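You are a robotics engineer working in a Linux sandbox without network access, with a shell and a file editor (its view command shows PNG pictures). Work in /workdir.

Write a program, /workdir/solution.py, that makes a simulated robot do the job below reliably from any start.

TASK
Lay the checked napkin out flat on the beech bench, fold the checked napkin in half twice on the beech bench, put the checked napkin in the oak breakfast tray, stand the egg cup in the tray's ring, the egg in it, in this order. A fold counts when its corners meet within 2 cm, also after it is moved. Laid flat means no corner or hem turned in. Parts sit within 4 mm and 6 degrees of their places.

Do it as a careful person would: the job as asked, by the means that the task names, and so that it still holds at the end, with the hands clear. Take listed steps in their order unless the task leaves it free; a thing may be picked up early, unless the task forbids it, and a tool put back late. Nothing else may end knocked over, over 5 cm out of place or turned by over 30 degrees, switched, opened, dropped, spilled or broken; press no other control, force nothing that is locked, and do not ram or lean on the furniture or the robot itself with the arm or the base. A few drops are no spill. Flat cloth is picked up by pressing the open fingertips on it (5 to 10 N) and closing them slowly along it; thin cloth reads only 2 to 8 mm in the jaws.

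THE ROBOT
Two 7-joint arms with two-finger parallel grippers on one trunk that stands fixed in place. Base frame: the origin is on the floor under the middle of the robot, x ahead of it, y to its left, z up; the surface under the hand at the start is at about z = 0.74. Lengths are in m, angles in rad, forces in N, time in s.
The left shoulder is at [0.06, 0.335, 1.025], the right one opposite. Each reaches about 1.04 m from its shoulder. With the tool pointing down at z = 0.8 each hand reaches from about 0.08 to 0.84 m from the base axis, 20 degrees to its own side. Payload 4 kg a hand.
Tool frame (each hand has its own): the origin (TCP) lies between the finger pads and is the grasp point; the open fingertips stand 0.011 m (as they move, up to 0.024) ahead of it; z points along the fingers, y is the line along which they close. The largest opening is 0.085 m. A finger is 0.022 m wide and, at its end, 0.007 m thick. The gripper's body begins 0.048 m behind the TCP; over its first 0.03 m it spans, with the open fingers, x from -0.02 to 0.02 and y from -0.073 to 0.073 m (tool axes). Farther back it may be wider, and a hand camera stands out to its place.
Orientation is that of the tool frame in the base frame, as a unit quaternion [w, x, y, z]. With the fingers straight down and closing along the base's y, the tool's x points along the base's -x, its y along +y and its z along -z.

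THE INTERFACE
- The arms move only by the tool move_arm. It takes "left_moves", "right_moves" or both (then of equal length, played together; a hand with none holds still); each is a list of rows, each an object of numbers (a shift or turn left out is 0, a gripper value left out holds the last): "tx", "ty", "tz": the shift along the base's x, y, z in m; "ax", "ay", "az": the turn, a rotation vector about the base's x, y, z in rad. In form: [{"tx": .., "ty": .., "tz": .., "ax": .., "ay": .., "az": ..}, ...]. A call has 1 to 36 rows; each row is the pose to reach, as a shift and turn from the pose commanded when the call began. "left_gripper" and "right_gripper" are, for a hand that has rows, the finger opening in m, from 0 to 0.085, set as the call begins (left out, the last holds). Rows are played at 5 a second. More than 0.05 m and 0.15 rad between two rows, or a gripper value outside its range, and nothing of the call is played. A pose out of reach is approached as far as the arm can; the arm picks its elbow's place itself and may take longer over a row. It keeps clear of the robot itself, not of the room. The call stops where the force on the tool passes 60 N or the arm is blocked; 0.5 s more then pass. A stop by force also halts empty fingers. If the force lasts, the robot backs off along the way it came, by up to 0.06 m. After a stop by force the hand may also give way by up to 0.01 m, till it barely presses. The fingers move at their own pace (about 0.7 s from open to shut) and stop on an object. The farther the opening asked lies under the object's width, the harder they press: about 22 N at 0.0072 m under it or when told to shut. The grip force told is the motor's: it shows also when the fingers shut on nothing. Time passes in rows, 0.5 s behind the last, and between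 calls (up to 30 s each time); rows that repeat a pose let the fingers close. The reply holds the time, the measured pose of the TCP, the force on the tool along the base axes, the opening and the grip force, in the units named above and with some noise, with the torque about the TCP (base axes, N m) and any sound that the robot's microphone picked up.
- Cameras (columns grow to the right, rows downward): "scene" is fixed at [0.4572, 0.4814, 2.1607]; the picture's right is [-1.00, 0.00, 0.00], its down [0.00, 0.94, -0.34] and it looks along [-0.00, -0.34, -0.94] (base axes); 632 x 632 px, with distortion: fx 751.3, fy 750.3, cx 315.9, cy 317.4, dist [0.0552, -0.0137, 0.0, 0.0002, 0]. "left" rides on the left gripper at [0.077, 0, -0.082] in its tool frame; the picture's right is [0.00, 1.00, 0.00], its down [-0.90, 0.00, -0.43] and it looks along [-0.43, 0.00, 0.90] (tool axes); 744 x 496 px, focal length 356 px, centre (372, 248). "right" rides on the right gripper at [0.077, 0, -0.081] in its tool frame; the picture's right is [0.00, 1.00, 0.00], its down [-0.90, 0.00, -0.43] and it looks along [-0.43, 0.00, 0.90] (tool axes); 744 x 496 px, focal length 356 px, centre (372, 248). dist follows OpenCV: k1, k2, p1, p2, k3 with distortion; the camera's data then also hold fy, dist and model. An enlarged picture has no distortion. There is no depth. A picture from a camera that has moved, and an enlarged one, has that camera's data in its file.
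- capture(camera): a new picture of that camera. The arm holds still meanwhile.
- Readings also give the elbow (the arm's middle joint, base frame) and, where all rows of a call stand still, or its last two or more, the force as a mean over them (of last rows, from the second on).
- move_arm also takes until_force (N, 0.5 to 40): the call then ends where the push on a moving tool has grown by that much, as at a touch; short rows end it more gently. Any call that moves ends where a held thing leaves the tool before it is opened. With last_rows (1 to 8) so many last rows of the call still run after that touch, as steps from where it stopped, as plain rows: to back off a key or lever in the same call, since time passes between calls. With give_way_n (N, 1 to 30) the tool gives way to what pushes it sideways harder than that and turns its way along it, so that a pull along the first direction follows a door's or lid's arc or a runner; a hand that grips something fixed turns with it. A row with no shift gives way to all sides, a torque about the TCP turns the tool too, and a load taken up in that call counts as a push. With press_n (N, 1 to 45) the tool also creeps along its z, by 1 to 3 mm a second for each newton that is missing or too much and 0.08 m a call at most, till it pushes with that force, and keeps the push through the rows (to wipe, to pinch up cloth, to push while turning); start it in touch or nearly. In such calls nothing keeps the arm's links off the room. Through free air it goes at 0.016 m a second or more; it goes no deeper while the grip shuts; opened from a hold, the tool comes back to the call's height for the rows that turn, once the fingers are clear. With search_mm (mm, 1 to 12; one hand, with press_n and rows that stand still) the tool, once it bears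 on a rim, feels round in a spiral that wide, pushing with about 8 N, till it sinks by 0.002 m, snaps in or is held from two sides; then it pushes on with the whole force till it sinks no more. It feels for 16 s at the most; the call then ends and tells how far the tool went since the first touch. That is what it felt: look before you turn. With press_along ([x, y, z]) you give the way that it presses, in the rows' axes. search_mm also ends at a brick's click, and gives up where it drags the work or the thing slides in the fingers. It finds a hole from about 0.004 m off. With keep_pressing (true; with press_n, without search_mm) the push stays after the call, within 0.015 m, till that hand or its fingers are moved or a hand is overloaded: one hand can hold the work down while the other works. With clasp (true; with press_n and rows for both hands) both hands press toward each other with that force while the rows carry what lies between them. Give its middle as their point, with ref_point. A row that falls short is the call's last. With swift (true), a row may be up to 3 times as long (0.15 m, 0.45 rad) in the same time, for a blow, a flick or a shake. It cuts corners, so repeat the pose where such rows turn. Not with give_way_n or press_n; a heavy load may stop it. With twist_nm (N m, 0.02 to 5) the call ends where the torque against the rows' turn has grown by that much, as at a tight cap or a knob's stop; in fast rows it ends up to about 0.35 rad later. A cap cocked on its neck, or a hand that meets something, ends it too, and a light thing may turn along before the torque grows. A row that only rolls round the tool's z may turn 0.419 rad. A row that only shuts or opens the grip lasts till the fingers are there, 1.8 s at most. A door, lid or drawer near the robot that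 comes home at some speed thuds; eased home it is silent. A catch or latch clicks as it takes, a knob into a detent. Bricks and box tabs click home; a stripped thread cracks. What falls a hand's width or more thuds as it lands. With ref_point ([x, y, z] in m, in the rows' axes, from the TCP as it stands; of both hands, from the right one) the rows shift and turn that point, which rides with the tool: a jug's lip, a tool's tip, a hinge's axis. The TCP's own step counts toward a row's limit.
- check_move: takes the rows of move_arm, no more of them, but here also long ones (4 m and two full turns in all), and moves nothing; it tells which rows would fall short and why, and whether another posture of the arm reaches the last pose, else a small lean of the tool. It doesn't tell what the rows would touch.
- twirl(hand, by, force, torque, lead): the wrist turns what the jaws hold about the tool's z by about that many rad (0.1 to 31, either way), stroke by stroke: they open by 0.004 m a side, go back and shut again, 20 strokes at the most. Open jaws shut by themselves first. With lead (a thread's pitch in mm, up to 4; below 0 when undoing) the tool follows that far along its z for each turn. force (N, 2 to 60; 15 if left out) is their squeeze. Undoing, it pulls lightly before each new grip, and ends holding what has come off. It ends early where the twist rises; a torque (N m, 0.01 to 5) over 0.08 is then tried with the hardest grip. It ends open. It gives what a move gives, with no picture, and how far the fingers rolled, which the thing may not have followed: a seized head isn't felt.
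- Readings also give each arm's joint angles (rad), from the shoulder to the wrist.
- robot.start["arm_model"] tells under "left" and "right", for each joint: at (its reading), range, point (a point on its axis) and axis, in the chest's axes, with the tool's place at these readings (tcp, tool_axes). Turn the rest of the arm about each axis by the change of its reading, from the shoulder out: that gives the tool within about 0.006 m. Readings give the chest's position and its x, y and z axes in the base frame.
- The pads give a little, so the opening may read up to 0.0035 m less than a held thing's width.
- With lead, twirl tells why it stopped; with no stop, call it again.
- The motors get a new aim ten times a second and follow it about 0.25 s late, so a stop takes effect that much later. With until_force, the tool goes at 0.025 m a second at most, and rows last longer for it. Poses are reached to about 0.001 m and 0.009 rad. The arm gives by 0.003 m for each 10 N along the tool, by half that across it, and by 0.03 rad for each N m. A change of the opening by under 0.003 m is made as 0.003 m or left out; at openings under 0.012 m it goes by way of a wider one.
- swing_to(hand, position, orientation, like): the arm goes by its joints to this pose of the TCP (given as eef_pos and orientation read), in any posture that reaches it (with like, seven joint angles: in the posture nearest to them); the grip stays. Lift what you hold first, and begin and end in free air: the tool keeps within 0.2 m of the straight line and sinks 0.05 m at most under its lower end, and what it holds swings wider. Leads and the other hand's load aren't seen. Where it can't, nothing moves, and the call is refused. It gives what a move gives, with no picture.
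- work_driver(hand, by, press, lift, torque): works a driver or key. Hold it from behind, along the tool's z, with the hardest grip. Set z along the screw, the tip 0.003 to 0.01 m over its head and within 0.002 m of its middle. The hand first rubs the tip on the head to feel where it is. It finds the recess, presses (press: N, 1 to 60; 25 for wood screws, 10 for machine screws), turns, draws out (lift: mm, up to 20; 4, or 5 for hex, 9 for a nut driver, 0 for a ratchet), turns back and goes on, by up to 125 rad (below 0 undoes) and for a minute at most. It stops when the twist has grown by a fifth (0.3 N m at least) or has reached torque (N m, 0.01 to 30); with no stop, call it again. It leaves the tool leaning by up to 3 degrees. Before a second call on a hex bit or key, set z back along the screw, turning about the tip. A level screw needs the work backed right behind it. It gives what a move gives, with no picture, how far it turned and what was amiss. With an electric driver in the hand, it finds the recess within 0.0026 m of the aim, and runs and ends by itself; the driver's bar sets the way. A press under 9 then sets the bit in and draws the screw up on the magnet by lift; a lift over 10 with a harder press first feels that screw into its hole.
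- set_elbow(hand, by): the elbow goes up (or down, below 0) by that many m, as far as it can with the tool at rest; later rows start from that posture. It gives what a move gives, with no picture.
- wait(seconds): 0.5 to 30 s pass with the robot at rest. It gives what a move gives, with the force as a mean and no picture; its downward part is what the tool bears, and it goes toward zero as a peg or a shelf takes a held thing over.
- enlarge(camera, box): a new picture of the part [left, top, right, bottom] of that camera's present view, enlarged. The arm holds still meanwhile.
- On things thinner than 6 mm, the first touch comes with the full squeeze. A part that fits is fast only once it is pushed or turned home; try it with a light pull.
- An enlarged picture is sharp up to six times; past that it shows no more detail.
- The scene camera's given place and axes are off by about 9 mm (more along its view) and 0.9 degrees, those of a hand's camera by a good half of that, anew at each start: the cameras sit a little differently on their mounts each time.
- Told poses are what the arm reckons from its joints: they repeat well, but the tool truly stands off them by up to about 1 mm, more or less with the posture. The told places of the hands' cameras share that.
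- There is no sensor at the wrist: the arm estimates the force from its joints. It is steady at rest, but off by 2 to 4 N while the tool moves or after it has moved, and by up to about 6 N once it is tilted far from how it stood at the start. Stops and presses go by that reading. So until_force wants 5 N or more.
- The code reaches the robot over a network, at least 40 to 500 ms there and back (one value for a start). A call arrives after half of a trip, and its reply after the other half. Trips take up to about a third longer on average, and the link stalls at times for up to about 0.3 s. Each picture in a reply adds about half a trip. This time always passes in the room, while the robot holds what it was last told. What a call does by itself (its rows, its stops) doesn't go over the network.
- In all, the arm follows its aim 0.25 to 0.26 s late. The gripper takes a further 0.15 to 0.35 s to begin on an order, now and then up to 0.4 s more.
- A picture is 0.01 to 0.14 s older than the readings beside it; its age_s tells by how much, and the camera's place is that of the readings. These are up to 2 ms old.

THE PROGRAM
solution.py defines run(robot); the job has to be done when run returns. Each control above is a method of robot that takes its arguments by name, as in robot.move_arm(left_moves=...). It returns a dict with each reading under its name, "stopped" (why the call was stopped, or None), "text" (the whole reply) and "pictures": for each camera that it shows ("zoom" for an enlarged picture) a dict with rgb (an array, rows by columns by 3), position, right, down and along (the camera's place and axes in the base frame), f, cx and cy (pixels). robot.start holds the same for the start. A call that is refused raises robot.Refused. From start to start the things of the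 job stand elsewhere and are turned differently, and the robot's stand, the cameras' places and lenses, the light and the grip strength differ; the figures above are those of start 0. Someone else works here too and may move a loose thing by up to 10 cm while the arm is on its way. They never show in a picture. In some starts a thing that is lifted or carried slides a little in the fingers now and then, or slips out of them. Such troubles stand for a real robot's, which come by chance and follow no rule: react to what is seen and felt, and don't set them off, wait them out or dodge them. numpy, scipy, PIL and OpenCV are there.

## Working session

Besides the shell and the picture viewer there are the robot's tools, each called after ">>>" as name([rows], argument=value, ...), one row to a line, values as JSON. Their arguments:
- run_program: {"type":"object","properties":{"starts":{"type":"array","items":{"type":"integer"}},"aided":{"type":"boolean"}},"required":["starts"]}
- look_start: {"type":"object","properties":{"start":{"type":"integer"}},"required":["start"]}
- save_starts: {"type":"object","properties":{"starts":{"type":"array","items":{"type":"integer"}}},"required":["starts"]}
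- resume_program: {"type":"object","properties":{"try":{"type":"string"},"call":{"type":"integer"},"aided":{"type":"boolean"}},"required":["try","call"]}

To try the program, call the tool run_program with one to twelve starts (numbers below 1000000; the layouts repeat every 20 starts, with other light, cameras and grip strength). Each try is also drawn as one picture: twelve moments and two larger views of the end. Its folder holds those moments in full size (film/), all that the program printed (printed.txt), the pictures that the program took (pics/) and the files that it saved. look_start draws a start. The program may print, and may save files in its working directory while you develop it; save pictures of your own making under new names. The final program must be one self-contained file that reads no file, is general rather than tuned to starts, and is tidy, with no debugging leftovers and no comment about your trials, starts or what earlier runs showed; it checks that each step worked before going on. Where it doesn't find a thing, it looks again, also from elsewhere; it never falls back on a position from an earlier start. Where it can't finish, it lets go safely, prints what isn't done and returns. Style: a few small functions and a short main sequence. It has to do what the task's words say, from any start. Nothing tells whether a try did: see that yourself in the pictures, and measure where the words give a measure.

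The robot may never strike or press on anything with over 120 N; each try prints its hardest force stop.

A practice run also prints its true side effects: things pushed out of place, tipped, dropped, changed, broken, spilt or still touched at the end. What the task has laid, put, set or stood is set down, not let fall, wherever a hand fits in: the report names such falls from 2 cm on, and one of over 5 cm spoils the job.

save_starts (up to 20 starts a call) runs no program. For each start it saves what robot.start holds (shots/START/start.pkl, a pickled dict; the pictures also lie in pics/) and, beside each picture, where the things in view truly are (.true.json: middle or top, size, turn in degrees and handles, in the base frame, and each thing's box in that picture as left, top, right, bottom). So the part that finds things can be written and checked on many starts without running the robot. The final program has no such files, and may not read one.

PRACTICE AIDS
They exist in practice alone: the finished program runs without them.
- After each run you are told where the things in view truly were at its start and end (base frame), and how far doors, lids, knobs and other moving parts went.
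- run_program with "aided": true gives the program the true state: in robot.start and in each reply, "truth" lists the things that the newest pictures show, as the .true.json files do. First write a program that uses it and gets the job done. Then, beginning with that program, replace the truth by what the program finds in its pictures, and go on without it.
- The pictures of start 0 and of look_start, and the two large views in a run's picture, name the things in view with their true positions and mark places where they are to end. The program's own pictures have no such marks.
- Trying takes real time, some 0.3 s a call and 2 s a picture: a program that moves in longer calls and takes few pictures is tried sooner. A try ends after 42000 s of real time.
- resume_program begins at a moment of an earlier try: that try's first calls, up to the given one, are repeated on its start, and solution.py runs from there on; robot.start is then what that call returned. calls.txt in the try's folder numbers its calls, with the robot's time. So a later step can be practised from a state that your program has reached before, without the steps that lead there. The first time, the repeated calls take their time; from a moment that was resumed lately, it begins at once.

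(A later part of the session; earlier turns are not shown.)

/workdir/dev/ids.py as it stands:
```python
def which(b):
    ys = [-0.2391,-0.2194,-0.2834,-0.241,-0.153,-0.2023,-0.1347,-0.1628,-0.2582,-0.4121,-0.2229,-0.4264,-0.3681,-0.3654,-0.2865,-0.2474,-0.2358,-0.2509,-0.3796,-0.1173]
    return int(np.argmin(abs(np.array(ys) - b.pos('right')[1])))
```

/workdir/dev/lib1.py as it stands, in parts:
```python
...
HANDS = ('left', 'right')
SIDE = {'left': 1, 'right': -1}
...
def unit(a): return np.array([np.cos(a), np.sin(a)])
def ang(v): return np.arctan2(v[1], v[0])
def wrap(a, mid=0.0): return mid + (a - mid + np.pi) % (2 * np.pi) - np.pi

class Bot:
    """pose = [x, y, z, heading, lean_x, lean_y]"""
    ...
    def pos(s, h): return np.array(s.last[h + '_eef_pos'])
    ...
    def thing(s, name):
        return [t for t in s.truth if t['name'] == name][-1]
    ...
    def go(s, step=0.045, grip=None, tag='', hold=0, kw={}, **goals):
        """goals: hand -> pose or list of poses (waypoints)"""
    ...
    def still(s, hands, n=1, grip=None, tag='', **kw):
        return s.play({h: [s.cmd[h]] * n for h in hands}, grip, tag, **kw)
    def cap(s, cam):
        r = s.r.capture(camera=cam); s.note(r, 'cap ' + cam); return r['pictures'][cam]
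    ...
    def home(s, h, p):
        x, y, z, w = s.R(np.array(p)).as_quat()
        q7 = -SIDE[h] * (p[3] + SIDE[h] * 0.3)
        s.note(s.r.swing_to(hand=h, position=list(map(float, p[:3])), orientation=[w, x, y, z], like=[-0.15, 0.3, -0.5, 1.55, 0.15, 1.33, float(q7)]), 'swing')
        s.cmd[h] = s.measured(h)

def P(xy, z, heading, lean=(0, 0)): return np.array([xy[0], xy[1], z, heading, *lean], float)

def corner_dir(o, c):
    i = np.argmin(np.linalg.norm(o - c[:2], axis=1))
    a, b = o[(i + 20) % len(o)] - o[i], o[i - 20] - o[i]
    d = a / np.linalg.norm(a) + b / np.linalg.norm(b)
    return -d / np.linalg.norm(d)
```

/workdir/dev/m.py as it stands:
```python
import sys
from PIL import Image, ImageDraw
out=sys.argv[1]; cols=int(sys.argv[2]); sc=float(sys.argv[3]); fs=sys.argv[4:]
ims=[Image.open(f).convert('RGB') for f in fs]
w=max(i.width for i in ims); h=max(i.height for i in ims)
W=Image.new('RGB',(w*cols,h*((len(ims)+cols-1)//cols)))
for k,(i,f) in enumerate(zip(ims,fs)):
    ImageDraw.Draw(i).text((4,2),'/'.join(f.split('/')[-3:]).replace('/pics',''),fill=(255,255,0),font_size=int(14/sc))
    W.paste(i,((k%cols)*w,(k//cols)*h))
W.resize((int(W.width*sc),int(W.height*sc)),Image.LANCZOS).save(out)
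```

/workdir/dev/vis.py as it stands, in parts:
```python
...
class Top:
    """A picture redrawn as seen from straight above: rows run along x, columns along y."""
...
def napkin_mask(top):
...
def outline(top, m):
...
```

>>> run_program(starts=[0,4,7,9,17,14], aided=true)

```text
start 0: the program ran to its end; ended at 58 s after 22 calls; force stops 0; side effects: none; picture: runs/005_start0/film.png
truly, at the start (base frame, m): checked napkin middle [0.657, -0.38, 0.758], its own corners [[0.707, -0.352, 0.74], [0.75, -0.432, 0.742], [0.629, -0.442, 0.74], [0.566, -0.247, 0.741]], 27% lying open; beech bench top [0.685, 0.14, 0.74], turned -90.0 degrees; oak breakfast tray top [0.543, 0.32, 0.746], turned -90.0 degrees; egg cup middle [0.405, -0.385, 0.771], turned 0.0 degrees; boiled egg middle [0.405, -0.295, 0.777], turned 0.0 degrees; egg board middle [0.405, -0.34, 0.752], turned 0.0 degrees; oak breakfast tray middle [0.505, 0.32, 0.751], turned -90.0 degrees
truly, at the end (base frame, m): checked napkin middle [0.609, -0.075, 0.744], its own corners [[0.391, -0.147, 0.753], [0.586, 0.091, 0.745], [0.575, 0.028, 0.741], [0.704, -0.302, 0.741]], 63% lying open; beech bench top [0.685, 0.14, 0.74], turned -90.0 degrees; oak breakfast tray top [0.543, 0.32, 0.746], turned -90.0 degrees; egg cup middle [0.405, -0.385, 0.771], turned 0.0 degrees; boiled egg middle [0.405, -0.295, 0.777], turned 0.0 degrees; oak breakfast tray middle [0.505, 0.32, 0.751], turned -90.0 degrees
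pinch {'right': (0.0039, 2.8)}
hang 0.0016 21.9
   NAPKIN [[0.611, -0.217, 0.74], [0.498, -0.016, 0.744], [0.603, -0.208, 0.759], [0.629, -0.441, 0.812]] 0.36 0.818
pinch {'left': (0.0023, 4.3)}
span 0.33381136344579704
   NAPKIN [[0.359, -0.148, 0.784], [0.367, 0.083, 0.935], [0.347, 0.021, 0.941], [0.364, -0.298, 1.102]] 0.2 1.108
   NAPKIN [[0.391, -0.147, 0.753], [0.586, 0.091, 0.745], [0.575, 0.028, 0.741], [0.704, -0.302, 0.741]] 0.63 0.765

start 4: the program ran to its end; ended at 61 s after 22 calls; force stops 0; side effects: none; picture: runs/005_start4/film.png
truly, at the start (base frame, m): checked napkin middle [0.65, -0.148, 0.761], its own corners [[0.682, -0.119, 0.741], [0.749, -0.199, 0.747], [0.635, -0.222, 0.764], [0.526, -0.049, 0.743]], 21% lying open; beech bench top [0.685, 0.29, 0.74], turned -90.0 degrees; oak breakfast tray top [0.543, 0.47, 0.746], turned -90.0 degrees; egg cup middle [0.408, -0.234, 0.771], turned -5.0 degrees; boiled egg middle [0.366, -0.156, 0.777], turned -52.0 degrees; egg board middle [0.411, -0.189, 0.752], turned -5.0 degrees; oak breakfast tray middle [0.505, 0.47, 0.751], turned -90.0 degrees
truly, at the end (base frame, m): checked napkin middle [0.62, 0.067, 0.745], its own corners [[0.5, 0.152, 0.742], [0.599, 0.258, 0.741], [0.438, -0.015, 0.746], [0.662, -0.153, 0.741]], 52% lying open; beech bench top [0.685, 0.29, 0.74], turned -90.0 degrees; oak breakfast tray top [0.543, 0.47, 0.746], turned -90.0 degrees; egg cup middle [0.408, -0.234, 0.771], turned -5.0 degrees; boiled egg middle [0.366, -0.156, 0.777], turned -52.0 degrees; oak breakfast tray middle [0.505, 0.47, 0.751], turned -90.0 degrees; egg board middle [0.411, -0.189, 0.752], turned -5.0 degrees
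pinch {'right': (0.0024, 9.4)}
hang 0.002 10.0
   NAPKIN [[0.648, -0.093, 0.741], [0.41, -0.013, 0.741], [0.61, -0.162, 0.741], [0.597, -0.416, 0.764]] 0.45 0.819
pinch {'left': (0.002, 7.4)}
span 0.3524013150507424
   NAPKIN [[0.375, 0.146, 0.878], [0.381, 0.247, 0.984], [0.365, -0.005, 0.836], [0.333, -0.143, 1.055]] 0.16 1.109
21  ['right hand out of reach, approached as far as the arm can: row 9 (row 9: joint 4, 6 at its end (1 is at the shoulder); short by 0.022 m and 0.087 rad)']
   NAPKIN [[0.5, 0.152, 0.742], [0.599, 0.258, 0.741], [0.438, -0.015, 0.746], [0.662, -0.153, 0.741]] 0.52 0.77

start 7: the program ran to its end; ended at 57 s after 22 calls; force stops 0; side effects: none; picture: runs/005_start7/film.png
truly, at the start (base frame, m): checked napkin middle [0.586, -0.203, 0.758], its own corners [[0.624, -0.159, 0.741], [0.69, -0.226, 0.741], [0.589, -0.291, 0.74], [0.45, -0.105, 0.741]], 28% lying open; beech bench top [0.585, 0.24, 0.74], turned -90.0 degrees; oak breakfast tray top [0.443, 0.42, 0.746], turned -90.0 degrees; egg cup middle [0.288, -0.276, 0.771], turned 8.0 degrees; boiled egg middle [0.275, -0.187, 0.777], turned 8.0 degrees; oak breakfast tray middle [0.405, 0.42, 0.751], turned -90.0 degrees; egg board middle [0.282, -0.232, 0.752], turned 8.0 degrees
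truly, at the end (base frame, m): checked napkin middle [0.531, 0.034, 0.745], its own corners [[0.479, 0.078, 0.741], [0.511, 0.214, 0.741], [0.335, 0.019, 0.741], [0.606, -0.213, 0.757]], 50% lying open; beech bench top [0.585, 0.24, 0.74], turned -90.0 degrees; oak breakfast tray top [0.443, 0.42, 0.746], turned -90.0 degrees; egg cup middle [0.288, -0.276, 0.771], turned 8.0 degrees; boiled egg middle [0.275, -0.187, 0.777], turned 8.0 degrees; oak breakfast tray middle [0.405, 0.42, 0.751], turned -90.0 degrees
pinch {'right': (0.0016, 21.8)}
hang 0.0016 22.0
   NAPKIN [[0.509, -0.11, 0.743], [0.579, 0.053, 0.741], [0.505, -0.202, 0.741], [0.515, -0.426, 0.821]] 0.43 0.821
pinch {'left': (0.0029, 7.9)}
span 0.361345410780591
   NAPKIN [[0.266, 0.067, 0.97], [0.245, 0.175, 1.005], [0.244, 0.018, 0.83], [0.249, -0.207, 1.111]] 0.17 1.111
   NAPKIN [[0.479, 0.078, 0.741], [0.511, 0.214, 0.741], [0.335, 0.019, 0.741], [0.606, -0.213, 0.757]] 0.5 0.766

start 9: the program ran to its end; ended at 61 s after 23 calls; force stops 0; side effects: none; picture: runs/005_start9/film.png
truly, at the start (base frame, m): checked napkin middle [0.645, -0.366, 0.758], its own corners [[0.687, -0.331, 0.741], [0.738, -0.406, 0.743], [0.624, -0.445, 0.74], [0.543, -0.239, 0.741]], 31% lying open; beech bench top [0.635, 0.09, 0.74], turned -90.0 degrees; oak breakfast tray top [0.493, 0.27, 0.746], turned -90.0 degrees; egg cup middle [0.345, -0.441, 0.771], turned 4.0 degrees; boiled egg middle [0.344, -0.361, 0.777], turned -2.0 degrees; oak breakfast tray middle [0.455, 0.27, 0.751], turned -90.0 degrees; egg board middle [0.343, -0.406, 0.752], turned -2.0 degrees
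truly, at the end (base frame, m): checked napkin middle [0.656, -0.366, 0.756], its own corners [[0.699, -0.334, 0.741], [0.745, -0.416, 0.742], [0.624, -0.445, 0.741], [0.543, -0.226, 0.741]], 32% lying open; beech bench top [0.635, 0.09, 0.74], turned -90.0 degrees; oak breakfast tray top [0.493, 0.27, 0.746], turned -90.0 degrees; egg cup middle [0.345, -0.441, 0.771], turned 4.0 degrees; boiled egg middle [0.344, -0.361, 0.777], turned -2.0 degrees; oak breakfast tray middle [0.455, 0.27, 0.751], turned -90.0 degrees
pinch {'right': (0.0, 25.4)}
hang 0.0 25.1
   NAPKIN [[0.687, -0.331, 0.741], [0.738, -0.406, 0.743], [0.624, -0.445, 0.74], [0.546, -0.226, 0.741]] 0.32 0.796
12  ['left hand out of reach, approached as far as the arm can: row 3 (row 3: joint 4 at its end (1 is at the shoulder); short by 0.011 m and 0.017 rad)']
pinch {'left': (0.0, 25.3)}
span 0.39470741799471265
   NAPKIN [[0.687, -0.331, 0.741], [0.738, -0.406, 0.743], [0.624, -0.445, 0.74], [0.546, -0.226, 0.741]] 0.32 0.796
   NAPKIN [[0.699, -0.334, 0.741], [0.745, -0.416, 0.742], [0.624, -0.445, 0.741], [0.543, -0.226, 0.741]] 0.32 0.794

start 17: the program ran to its end; ended at 51 s after 22 calls; force stops 0; side effects: none; picture: runs/005_start17/film.png
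truly, at the start (base frame, m): checked napkin middle [0.702, -0.287, 0.762], its own corners [[0.746, -0.262, 0.741], [0.788, -0.345, 0.765], [0.657, -0.344, 0.747], [0.614, -0.151, 0.741]], 21% lying open; beech bench top [0.685, 0.19, 0.74], turned -90.0 degrees; oak breakfast tray top [0.543, 0.37, 0.746], turned -90.0 degrees; egg cup middle [0.381, -0.35, 0.771], turned -11.0 degrees; boiled egg middle [0.397, -0.261, 0.777], turned -11.0 degrees; egg board middle [0.389, -0.305, 0.752], turned -11.0 degrees; oak breakfast tray middle [0.505, 0.37, 0.751], turned -90.0 degrees
truly, at the end (base frame, m): checked napkin middle [0.712, -0.283, 0.757], its own corners [[0.748, -0.262, 0.741], [0.789, -0.344, 0.765], [0.663, -0.325, 0.771], [0.618, -0.14, 0.748]], 21% lying open; beech bench top [0.685, 0.19, 0.74], turned -90.0 degrees; oak breakfast tray top [0.543, 0.37, 0.746], turned -90.0 degrees; egg cup middle [0.381, -0.35, 0.771], turned -11.0 degrees; boiled egg middle [0.397, -0.261, 0.777], turned -11.0 degrees; oak breakfast tray middle [0.505, 0.37, 0.751], turned -90.0 degrees
pinch {'right': (0.0008, 0.3)}
hang 0.0008 0.1
   NAPKIN [[0.746, -0.262, 0.741], [0.788, -0.345, 0.765], [0.651, -0.333, 0.768], [0.609, -0.146, 0.748]] 0.22 0.81
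11  ['left hand out of reach, approached as far as the arm can: row 3 (row 3: joint 4 at its end (1 is at the shoulder); short by 0.016 m and 0.017 rad)']
pinch {'left': (0.0, 19.3)}
span 0.3912979308550576
   NAPKIN [[0.746, -0.262, 0.741], [0.788, -0.345, 0.765], [0.651, -0.333, 0.768], [0.609, -0.146, 0.748]] 0.22 0.81
21  ['right hand out of reach, approached as far as the arm can: row 11 (row 11: joint 6 at its end (1 is at the shoulder); short by 0.011 m and 0.035 rad)']
   NAPKIN [[0.748, -0.262, 0.741], [0.789, -0.344, 0.765], [0.663, -0.325, 0.771], [0.618, -0.14, 0.748]] 0.21 0.801

start 14: the program ran to its end; ended at 55 s after 22 calls; force stops 0; side effects: none; picture: runs/005_start14/film.png
truly, at the start (base frame, m): checked napkin middle [0.579, -0.349, 0.758], its own corners [[0.608, -0.276, 0.745], [0.68, -0.346, 0.743], [0.608, -0.473, 0.741], [0.411, -0.302, 0.741]], 30% lying open; beech bench top [0.585, 0.19, 0.74], turned -90.0 degrees; oak breakfast tray top [0.443, 0.37, 0.746], turned -90.0 degrees; egg cup middle [0.299, -0.333, 0.771], turned -8.0 degrees; boiled egg middle [0.312, -0.244, 0.777], turned -8.0 degrees; oak breakfast tray middle [0.405, 0.37, 0.751], turned -90.0 degrees; egg board middle [0.305, -0.288, 0.752], turned -8.0 degrees
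truly, at the end (base frame, m): checked napkin middle [0.519, -0.025, 0.745], its own corners [[0.315, -0.066, 0.752], [0.509, 0.169, 0.743], [0.413, 0.026, 0.741], [0.606, -0.265, 0.744]], 57% lying open; beech bench top [0.585, 0.19, 0.74], turned -90.0 degrees; oak breakfast tray top [0.443, 0.37, 0.746], turned -90.0 degrees; egg cup middle [0.299, -0.333, 0.771], turned -8.0 degrees; boiled egg middle [0.312, -0.244, 0.777], turned -8.0 degrees; oak breakfast tray middle [0.405, 0.37, 0.751], turned -90.0 degrees
pinch {'right': (0.0021, 28.1)}
hang 0.0018 27.9
   NAPKIN [[0.475, -0.153, 0.741], [0.463, 0.044, 0.743], [0.521, -0.226, 0.741], [0.53, -0.428, 0.822]] 0.38 0.822
pinch {'left': (0.0046, 6.8)}
span 0.3603137555581503
   NAPKIN [[0.25, -0.063, 0.81], [0.265, 0.155, 1.002], [0.269, 0.022, 0.888], [0.265, -0.259, 1.113]] 0.16 1.113
   NAPKIN [[0.315, -0.066, 0.752], [0.509, 0.169, 0.743], [0.413, 0.026, 0.741], [0.606, -0.265, 0.744]] 0.57 0.774
```

```bash
cd /workdir/runs; f=""; for s in 0 4 7 14; do f="$f $(ls 005_start$s/pics/*.png | grep -v 000_)"; done; python3 /workdir/dev/m.py /tmp/a.png 3 0.75 $f
```

```text
(no output)
```

View /tmp/a.png

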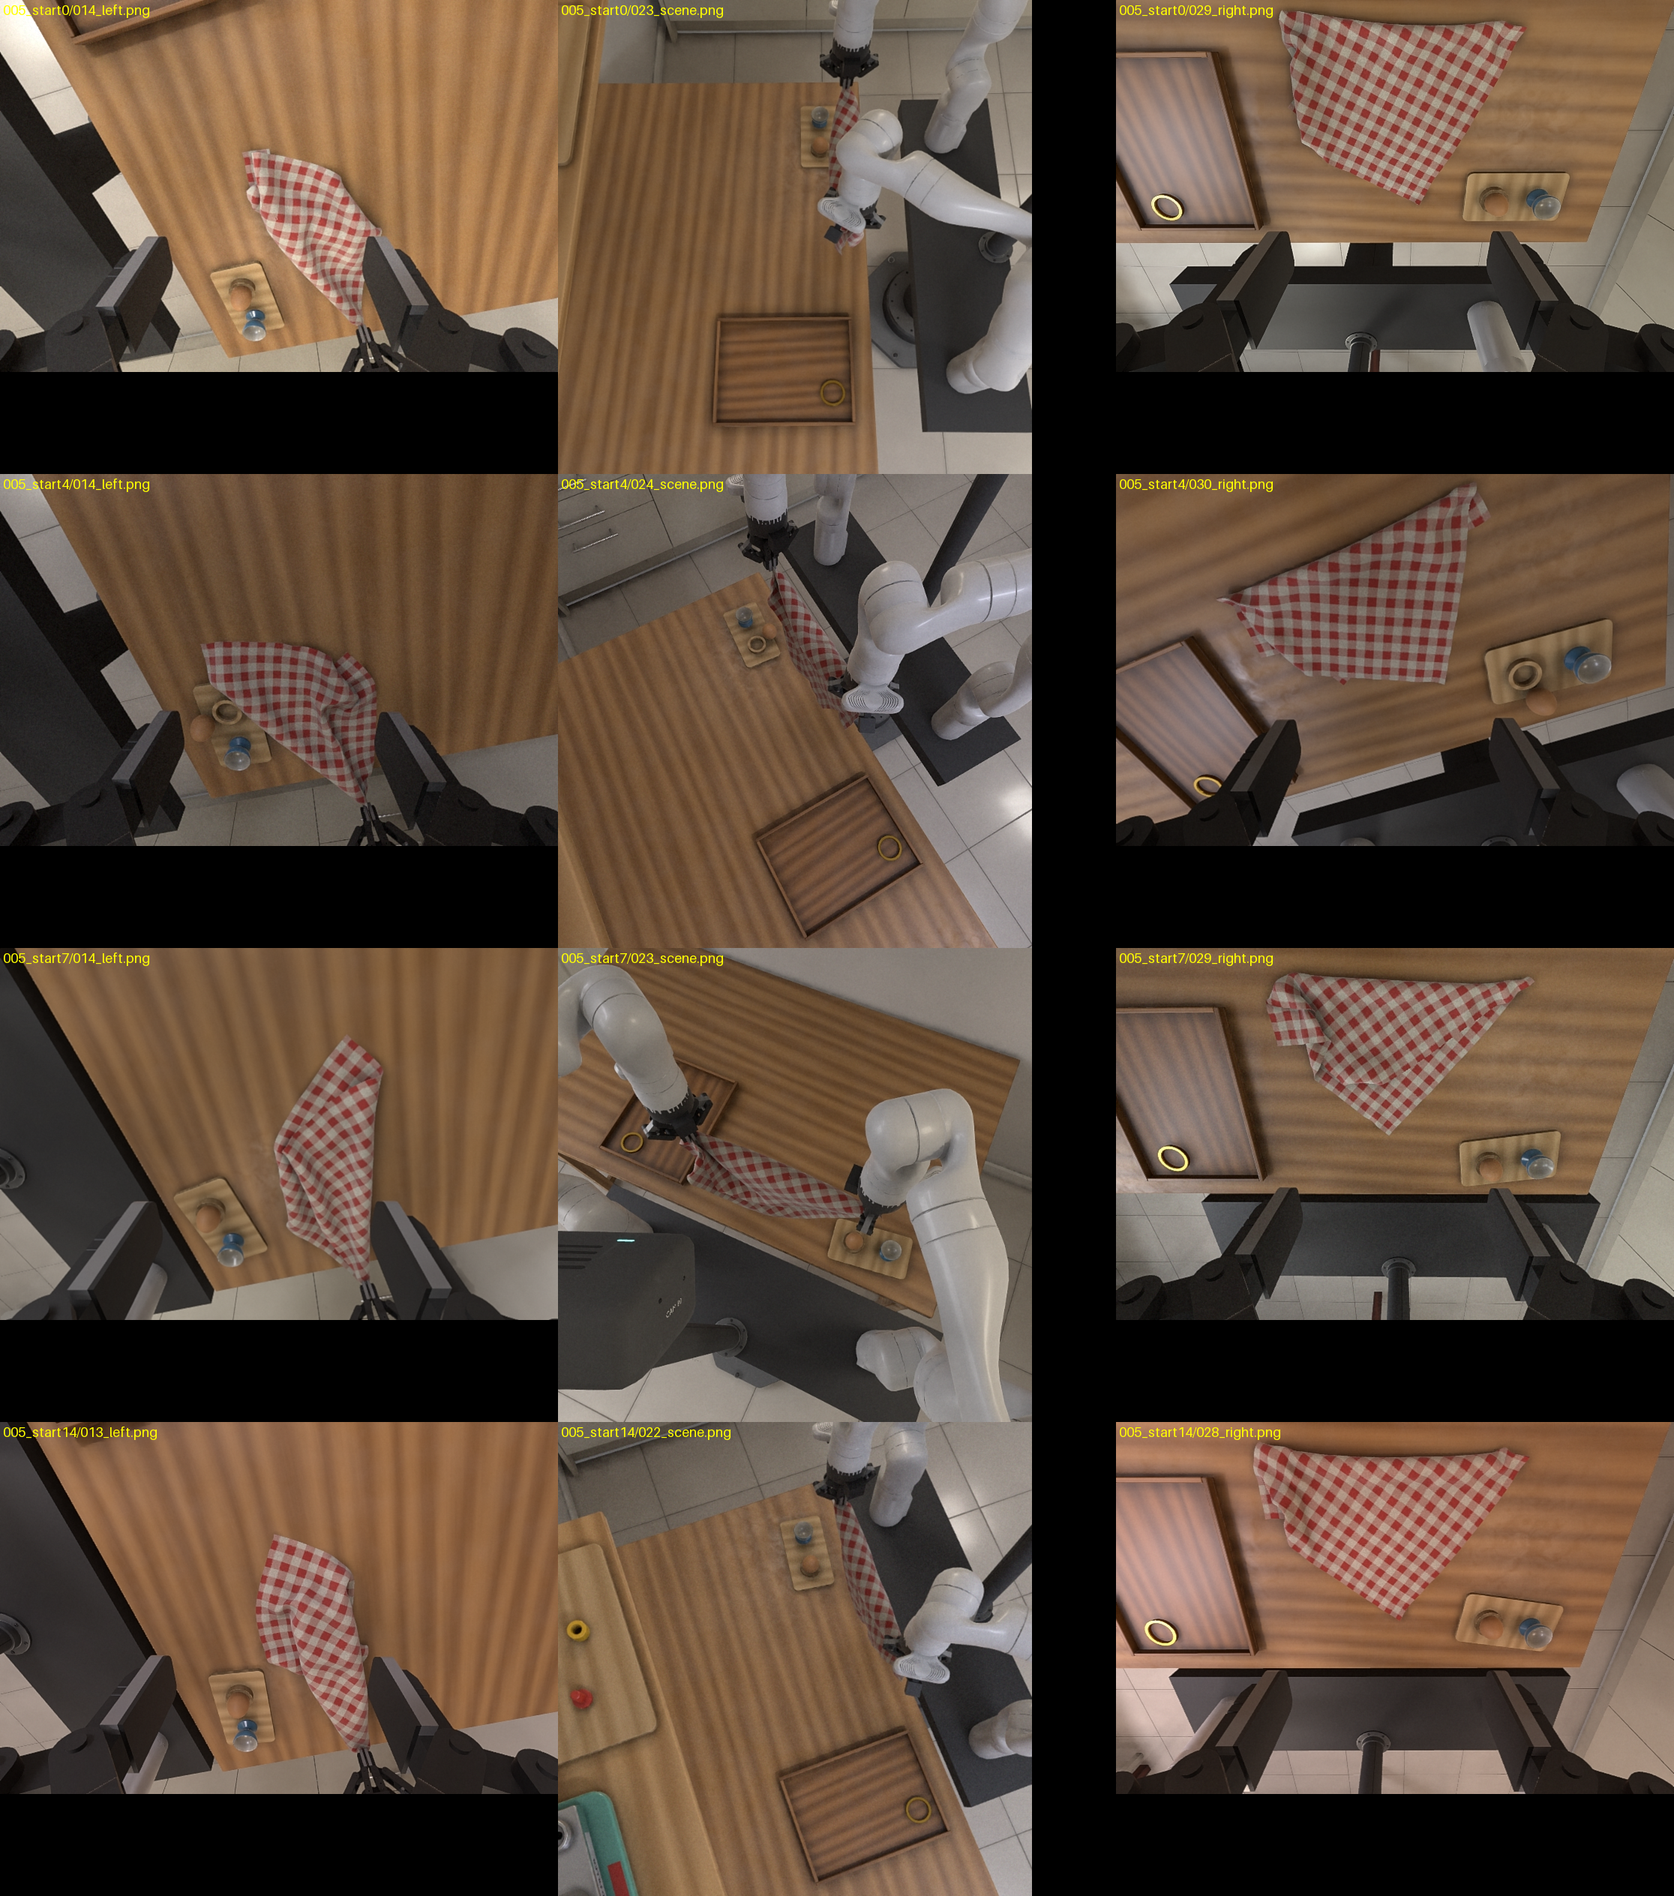

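```bash
cd /workdir && grep -E "press|shut" runs/005_start9/log.txt runs/005_start17/log.txt | sed 's/ l \[.*|//' | head -12; cat > dev/act1.py <<'E'
def fit_heading(h, p, psi):
    mid = ang(np.array(p[:2]) - [0.06, SIDE[h] * 0.335]) - SIDE[h] * 0.3
    return wrap(psi, mid)

def pinch(b, spots, op=0.04, press=8, z0=0.768, steps=3):
    b.go(**{h: [P(p, 0.83, p[3], p[4:]), P(p, z0, p[3], p[4:])] for h, p in spots.items()}, grip=op)
    b.still(spots, 4, press_n=press, tag='press')
    for k in range(steps): r = b.still(spots, 1, grip=op * (steps - 1 - k) / steps, press_n=press, tag='shut')
    print('pinch', op, {h: (r[h + '_opening'], r[h + '_grip_force']) for h in spots})

def up(b, hands, dz, **kw):
    return b.go(**{h: b.cmd[h] + [0, 0, dz, 0, 0, 0] for h in hands}, **kw)

def release(b, hands, op=0.045, press=True):
    if press:
        b.still(hands, 3, press_n=4, tag='press')
        b.still(hands, 2, grip=op, press_n=4, tag='open')
    else: b.still(hands, 2, grip=op)
    up(b, hands, 0.06)

def corners(b, cam=None):
    if cam: b.cap(cam)
    return np.array(b.thing('checked napkin')['own_corners'])
def show(b, tag):
    t = b.thing('checked napkin'); print(tag, (np.array(t['own_corners']) * 1000).round().astype(int).tolist(), t['lies_open'], t['top_z'])
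def via(*ps): return {h: [p[h] for p in ps] for h in ps[0]}
def nrm(v): return v / np.linalg.norm(v)
def perp(v): return np.array([-v[1], v[0]])
E
cat > dev/e5.py <<'E'
def hem_spots(cl, cr, inward, hands=HANDS, side=0.02, inset=0.005):
    e = nrm(cl[:2] - cr[:2]); n = perp(e) * np.sign(perp(e) @ inward)
    a, c = cl[:2] - side * e + inset * n, cr[:2] + side * e + inset * n
    return {hands[0]: P(a, 0, fit_heading(hands[0], a, ang(e))), hands[1]: P(c, 0, fit_heading(hands[1], c, ang(-e)))}, n

def lay_flat(b, span, yc, hl, hr, off, press):
    def pair(x, z, lean=0.0):
        return dict(left=P((x, yc + span / 2 + off), z, hl, (lean, 0)), right=P((x, yc - span / 2 + off), z, hr, (lean, 0)))
    p0 = {h: b.cmd[h].copy() for h in HANDS}
    mid = (p0['left'] + p0['right']) / 2; a0 = ang(p0['left'][:2] - p0['right'][:2])
    way = []
    goal = pair(0.70, 1.13, 0.6)
    for f in (0.0, 0.33, 0.66, 1.0):
        c = mid + ((goal['left'] + goal['right']) / 2 - mid) * f; c[2] = 0.85 + 0.28 * min(1, 1.3 * f)
        v = unit(a0 + (np.pi / 2 - a0) * f) * span / 2
        way.append({h: P(c[:2] + SIDE[h] * v, c[2], p0[h][3] + (goal[h][3] - p0[h][3]) * f, c[4:]) for h in HANDS})
    b.go(**via(*way), step=0.04, hold=3, tag='lift', grip=0.0)
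    b.cap('scene'); show(b, 'curtain')
    b.go(**via(pair(0.66, 1.09, 0.55), pair(0.40, 0.81, 0.1), pair(0.355, 0.78), pair(0.35, 0.768)), step=0.03, tag='lay')
    release(b, HANDS, press=press)
    b.go(left=P((0.45, 0.45), 1.05, 1.0), right=P((0.58, min(yc, 0.05)), 1.17, 0, (0.25, 0)), grip=0.085)
    b.cap('right'); show(b, 'flat')

def fold(b, spots, dest, peak, lean, z_end):
    hands = list(spots)
    start = {h: b.cmd[h].copy() for h in hands}
    way = []
    for f, z in ((0.03, 0.02), (0.25, 0.65 * peak), (0.42, peak), (0.58, peak), (0.8, 0.55 * peak), (0.97, 0.02), (1.0, z_end)):
        w = {}
        for h in hands:
            d = dest[h] - start[h][:2]
            w[h] = P(start[h][:2] + f * d, 0.765 + z, start[h][3], start[h][4:] - nrm(d) * lean * max(0, 2 * f - 1))
            w[h][:2] += nrm(d) * 0.024 * np.sin(lean * max(0, 2 * f - 1))
        way.append(w)
    b.go(**via(*way), step=0.025, tag='fold', grip=0.0, hold=1)
    b.cap(hands[0]); b.cap(hands[1]); show(b, 'held')
    b.still(hands, 2, grip=0.055)
    up(b, hands, 0.08, step=0.02)

def run(robot):
    b = Bot(robot); k = which(b)
    t = b.thing('checked napkin'); bx, by, _ = b.thing('beech bench')['top']; xn = bx - 0.395
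    pic = robot.start['pictures']['right']
    for op, inset in ((0.045, 0.037), (0.06, 0.045), (0.075, 0.055)):
        t = b.thing('checked napkin'); c = corners(b)[3]
        top = Top(pic, t['centre'], 0.22)
        d = corner_dir(outline(top, napkin_mask(top)), c); psi = ang(d) % (2 * np.pi)
        p = c[:2] - inset * d
        if b.cmd['right'][3] < 0: b.home('right', P(p, 0.95, psi))
        b.go(right=P(p, 0.88, psi), left=P((0.45, 0.45), 1.1, -np.pi/2), grip={'right': op, 'left': 0.085})
        pinch(b, {'right': P(p, 0, psi)}, op, press=9)
        up(b, ['right'], 0.08, grip=0.0)
        if corners(b, 'right')[3, 2] > 0.785: break
        b.go(right=P(p + 0.04 * unit(psi), 0.98, psi), grip=0.085); pic = b.cap('right')
    yh = min(by - 0.05, 0.1); h2 = -np.pi / 2
    b.go(right=[P(p, 0.95, psi - 0.5), P((bx - 0.15, yh), 1.26, h2, (0.4, 0.45))], left=[P((0.45, 0.45), 1.1, -np.pi/2), P((0.45, 0.45), 1.1, 1.3)], hold=2, tag='hang')
    b.go(right=[P((bx - 0.14, yh - 0.06), 1.19, h2, (0.3, 0.35)), P((bx - 0.06, yh - 0.5), 0.83, h2)], step=0.04, tag='lay')
    b.go(left=P((bx - 0.12, yh - 0.06), 1.08, 1.3))
    pic = b.cap('left'); show(b, 'kite')
    C = corners(b)[1]
    top = Top(pic, C, 0.25); o = outline(top, napkin_mask(top))
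    i = np.argmin(np.linalg.norm(o - C[:2], axis=1))
    q, e, s = max([(o[(i + s * 100) % len(o)], o[(i + s * 120) % len(o)] - o[(i + s * 80) % len(o)], s) for s in (1, -1)], key=lambda a: a[0][0])
    out = ang(e) - s * np.pi / 2
    q = q - 0.003 * unit(out)
    pinch(b, {'left': P(q, 0, fit_heading('left', q, ang(e * s) + np.pi if abs(wrap(ang(e * s) - 1.3)) > np.pi / 2 else ang(e * s)))}, 0.05)
    span = np.linalg.norm(b.pos('left') - b.pos('right')) - 0.005
    hl = b.cmd['left'][3]
    def pair(x, y, z, rot=0.0):
        v = unit(np.pi / 2 + rot) * span / 2
        return dict(left=P((x + v[0], y + v[1]), z, hl), right=P((x - v[0], y - v[1]), z, h2))
    mid = (b.pos('left') + b.pos('right')) / 2
    yc = by - 0.24
    b.go(**via(pair(mid[0], mid[1], 0.95), pair(xn + 0.07, yc, 1.12)), hold=2, step=0.04, tag='lift', grip=0.0)
    b.go(**via(pair(xn + 0.09, yc, 1.06), pair(xn + 0.36, yc, 0.80), pair(xn + 0.41, yc, 0.78)), step=0.03, tag='lay2')
    release(b, ['left'], press=False)
    b.go(left=P((xn + 0.25, yc + 0.1), 1.0, 0.5), grip=0.085)
    K = corners(b, 'left'); show(b, 'triangle')
    D = K[0] if K[0, 0] < K[2, 0] else K[2]
    A = b.pos('right'); e = nrm(D[:2] - A[:2])
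    S, n = hem_spots(D, A, np.array([0, 1.0])); S.pop('right')
    S['left'][3] = wrap(S['left'][3], 2.0) - np.pi
    pinch(b, S, 0.045)
    span = min(0.305, np.linalg.norm(b.pos('left') - b.pos('right'))); print('span', span)
    yc = by - 0.16
    lay_flat(b, span, yc, -np.pi / 2, -0.75 * np.pi, 0.01, k % 2 == 0)
    for _ in range(2):
        K = corners(b); c = K.mean(0); r = np.linalg.norm(K[:, :2] - c[:2], axis=1)
        sides = np.linalg.norm(K - np.roll(K, 1, 0), axis=1)
        if sides.min() > 0.347: break
        far = K[np.argsort(K[:, 0])[2:]]; far = far[np.argsort(-far[:, 1])]
        near = K[np.argsort(K[:, 0])[:2]]; near = near[np.argsort(-near[:, 1])]
        print('not flat', sides.round(3)); return
    K = corners(b)
    far = K[np.argsort(K[:, 0])[2:]]; far = far[np.argsort(-far[:, 1])]
    near = K[np.argsort(K[:, 0])[:2]]; near = near[np.argsort(-near[:, 1])]
    S, n = hem_spots(far[0], far[1], np.array([-1.0, 0]))
    pinch(b, S, 0.04)
    T, _ = hem_spots(near[0], near[1], np.array([1.0, 0]), inset=0.025)
    fold(b, S, {h: T[h][:2] for h in T}, 0.13, 0.5 if k % 4 < 2 else 0.0, 0.006)
    b.go(left=P((0.45, 0.45), 1.05, 1.0), right=P((0.5, min(yc, 0.05)), 1.05, 0), grip=0.085)
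    b.cap('right'); show(b, 'fold1')
E
cat dev/vis.py dev/lib1.py dev/ids.py dev/act1.py dev/e5.py > solution.py; python3 -m py_compile solution.py
```

```text
runs/005_start9/log.txt:[4] press t=18.0 real=55  r [0.5465, -0.2736, 0.7636] F[-0.7, -0.4, 8.5] o0.0404 g1.1 q7 1.358
runs/005_start9/log.txt:[5] shut t=19.4 real=70  r [0.5481, -0.2735, 0.7651] F[0.2, 0.3, 6.7] o0.0264 g1.5 q7 1.361
runs/005_start9/log.txt:[6] shut t=20.6 real=84  r [0.5481, -0.2732, 0.7654] F[1.4, 0.1, 8.4] o0.012 g0.3 q7 1.361
runs/005_start9/log.txt:[7] shut t=22.5 real=101  r [0.5467, -0.2738, 0.765] F[1.2, -0.6, 7.0] o0.0 g25.4 q7 1.365
runs/005_start9/log.txt:[13] press t=42.0 real=157  r [0.5752, -0.4589, 0.8284] F[0.7, -1.3, -0.2] o0.0 g25.1 q7 -1.094
runs/005_start9/log.txt:[14] shut t=43.3 real=160  r [0.5752, -0.4589, 0.8284] F[0.9, -1.2, -0.3] o0.0 g25.2 q7 -1.094
runs/005_start9/log.txt:[15] shut t=44.5 real=164  r [0.5752, -0.4589, 0.8284] F[0.8, -1.1, -0.3] o0.0 g25.3 q7 -1.094
runs/005_start9/log.txt:[16] shut t=45.7 real=167  r [0.5752, -0.4589, 0.8284] F[0.9, -1.3, -0.3] o0.0 g25.3 q7 -1.094
runs/005_start17/log.txt:[3] press t=5.7 real=33  r [0.6155, -0.1854, 0.764] F[-2.5, 1.5, 6.9] o0.0408 g1.6 q7 0.937
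runs/005_start17/log.txt:[4] shut t=8.0 real=64  r [0.6161, -0.1851, 0.7653] F[-2.2, 1.6, 7.4] o0.026 g1.1 q7 0.941
runs/005_start17/log.txt:[5] shut t=9.2 real=78  r [0.6152, -0.1852, 0.7657] F[-2.6, 1.6, 6.6] o0.0112 g1.5 q7 0.937
runs/005_start17/log.txt:[6] shut t=14.8 real=122  r [0.6155, -0.1855, 0.7655] F[-3.2, 2.0, 6.5] o0.0008 g0.3 q7 0.937
```

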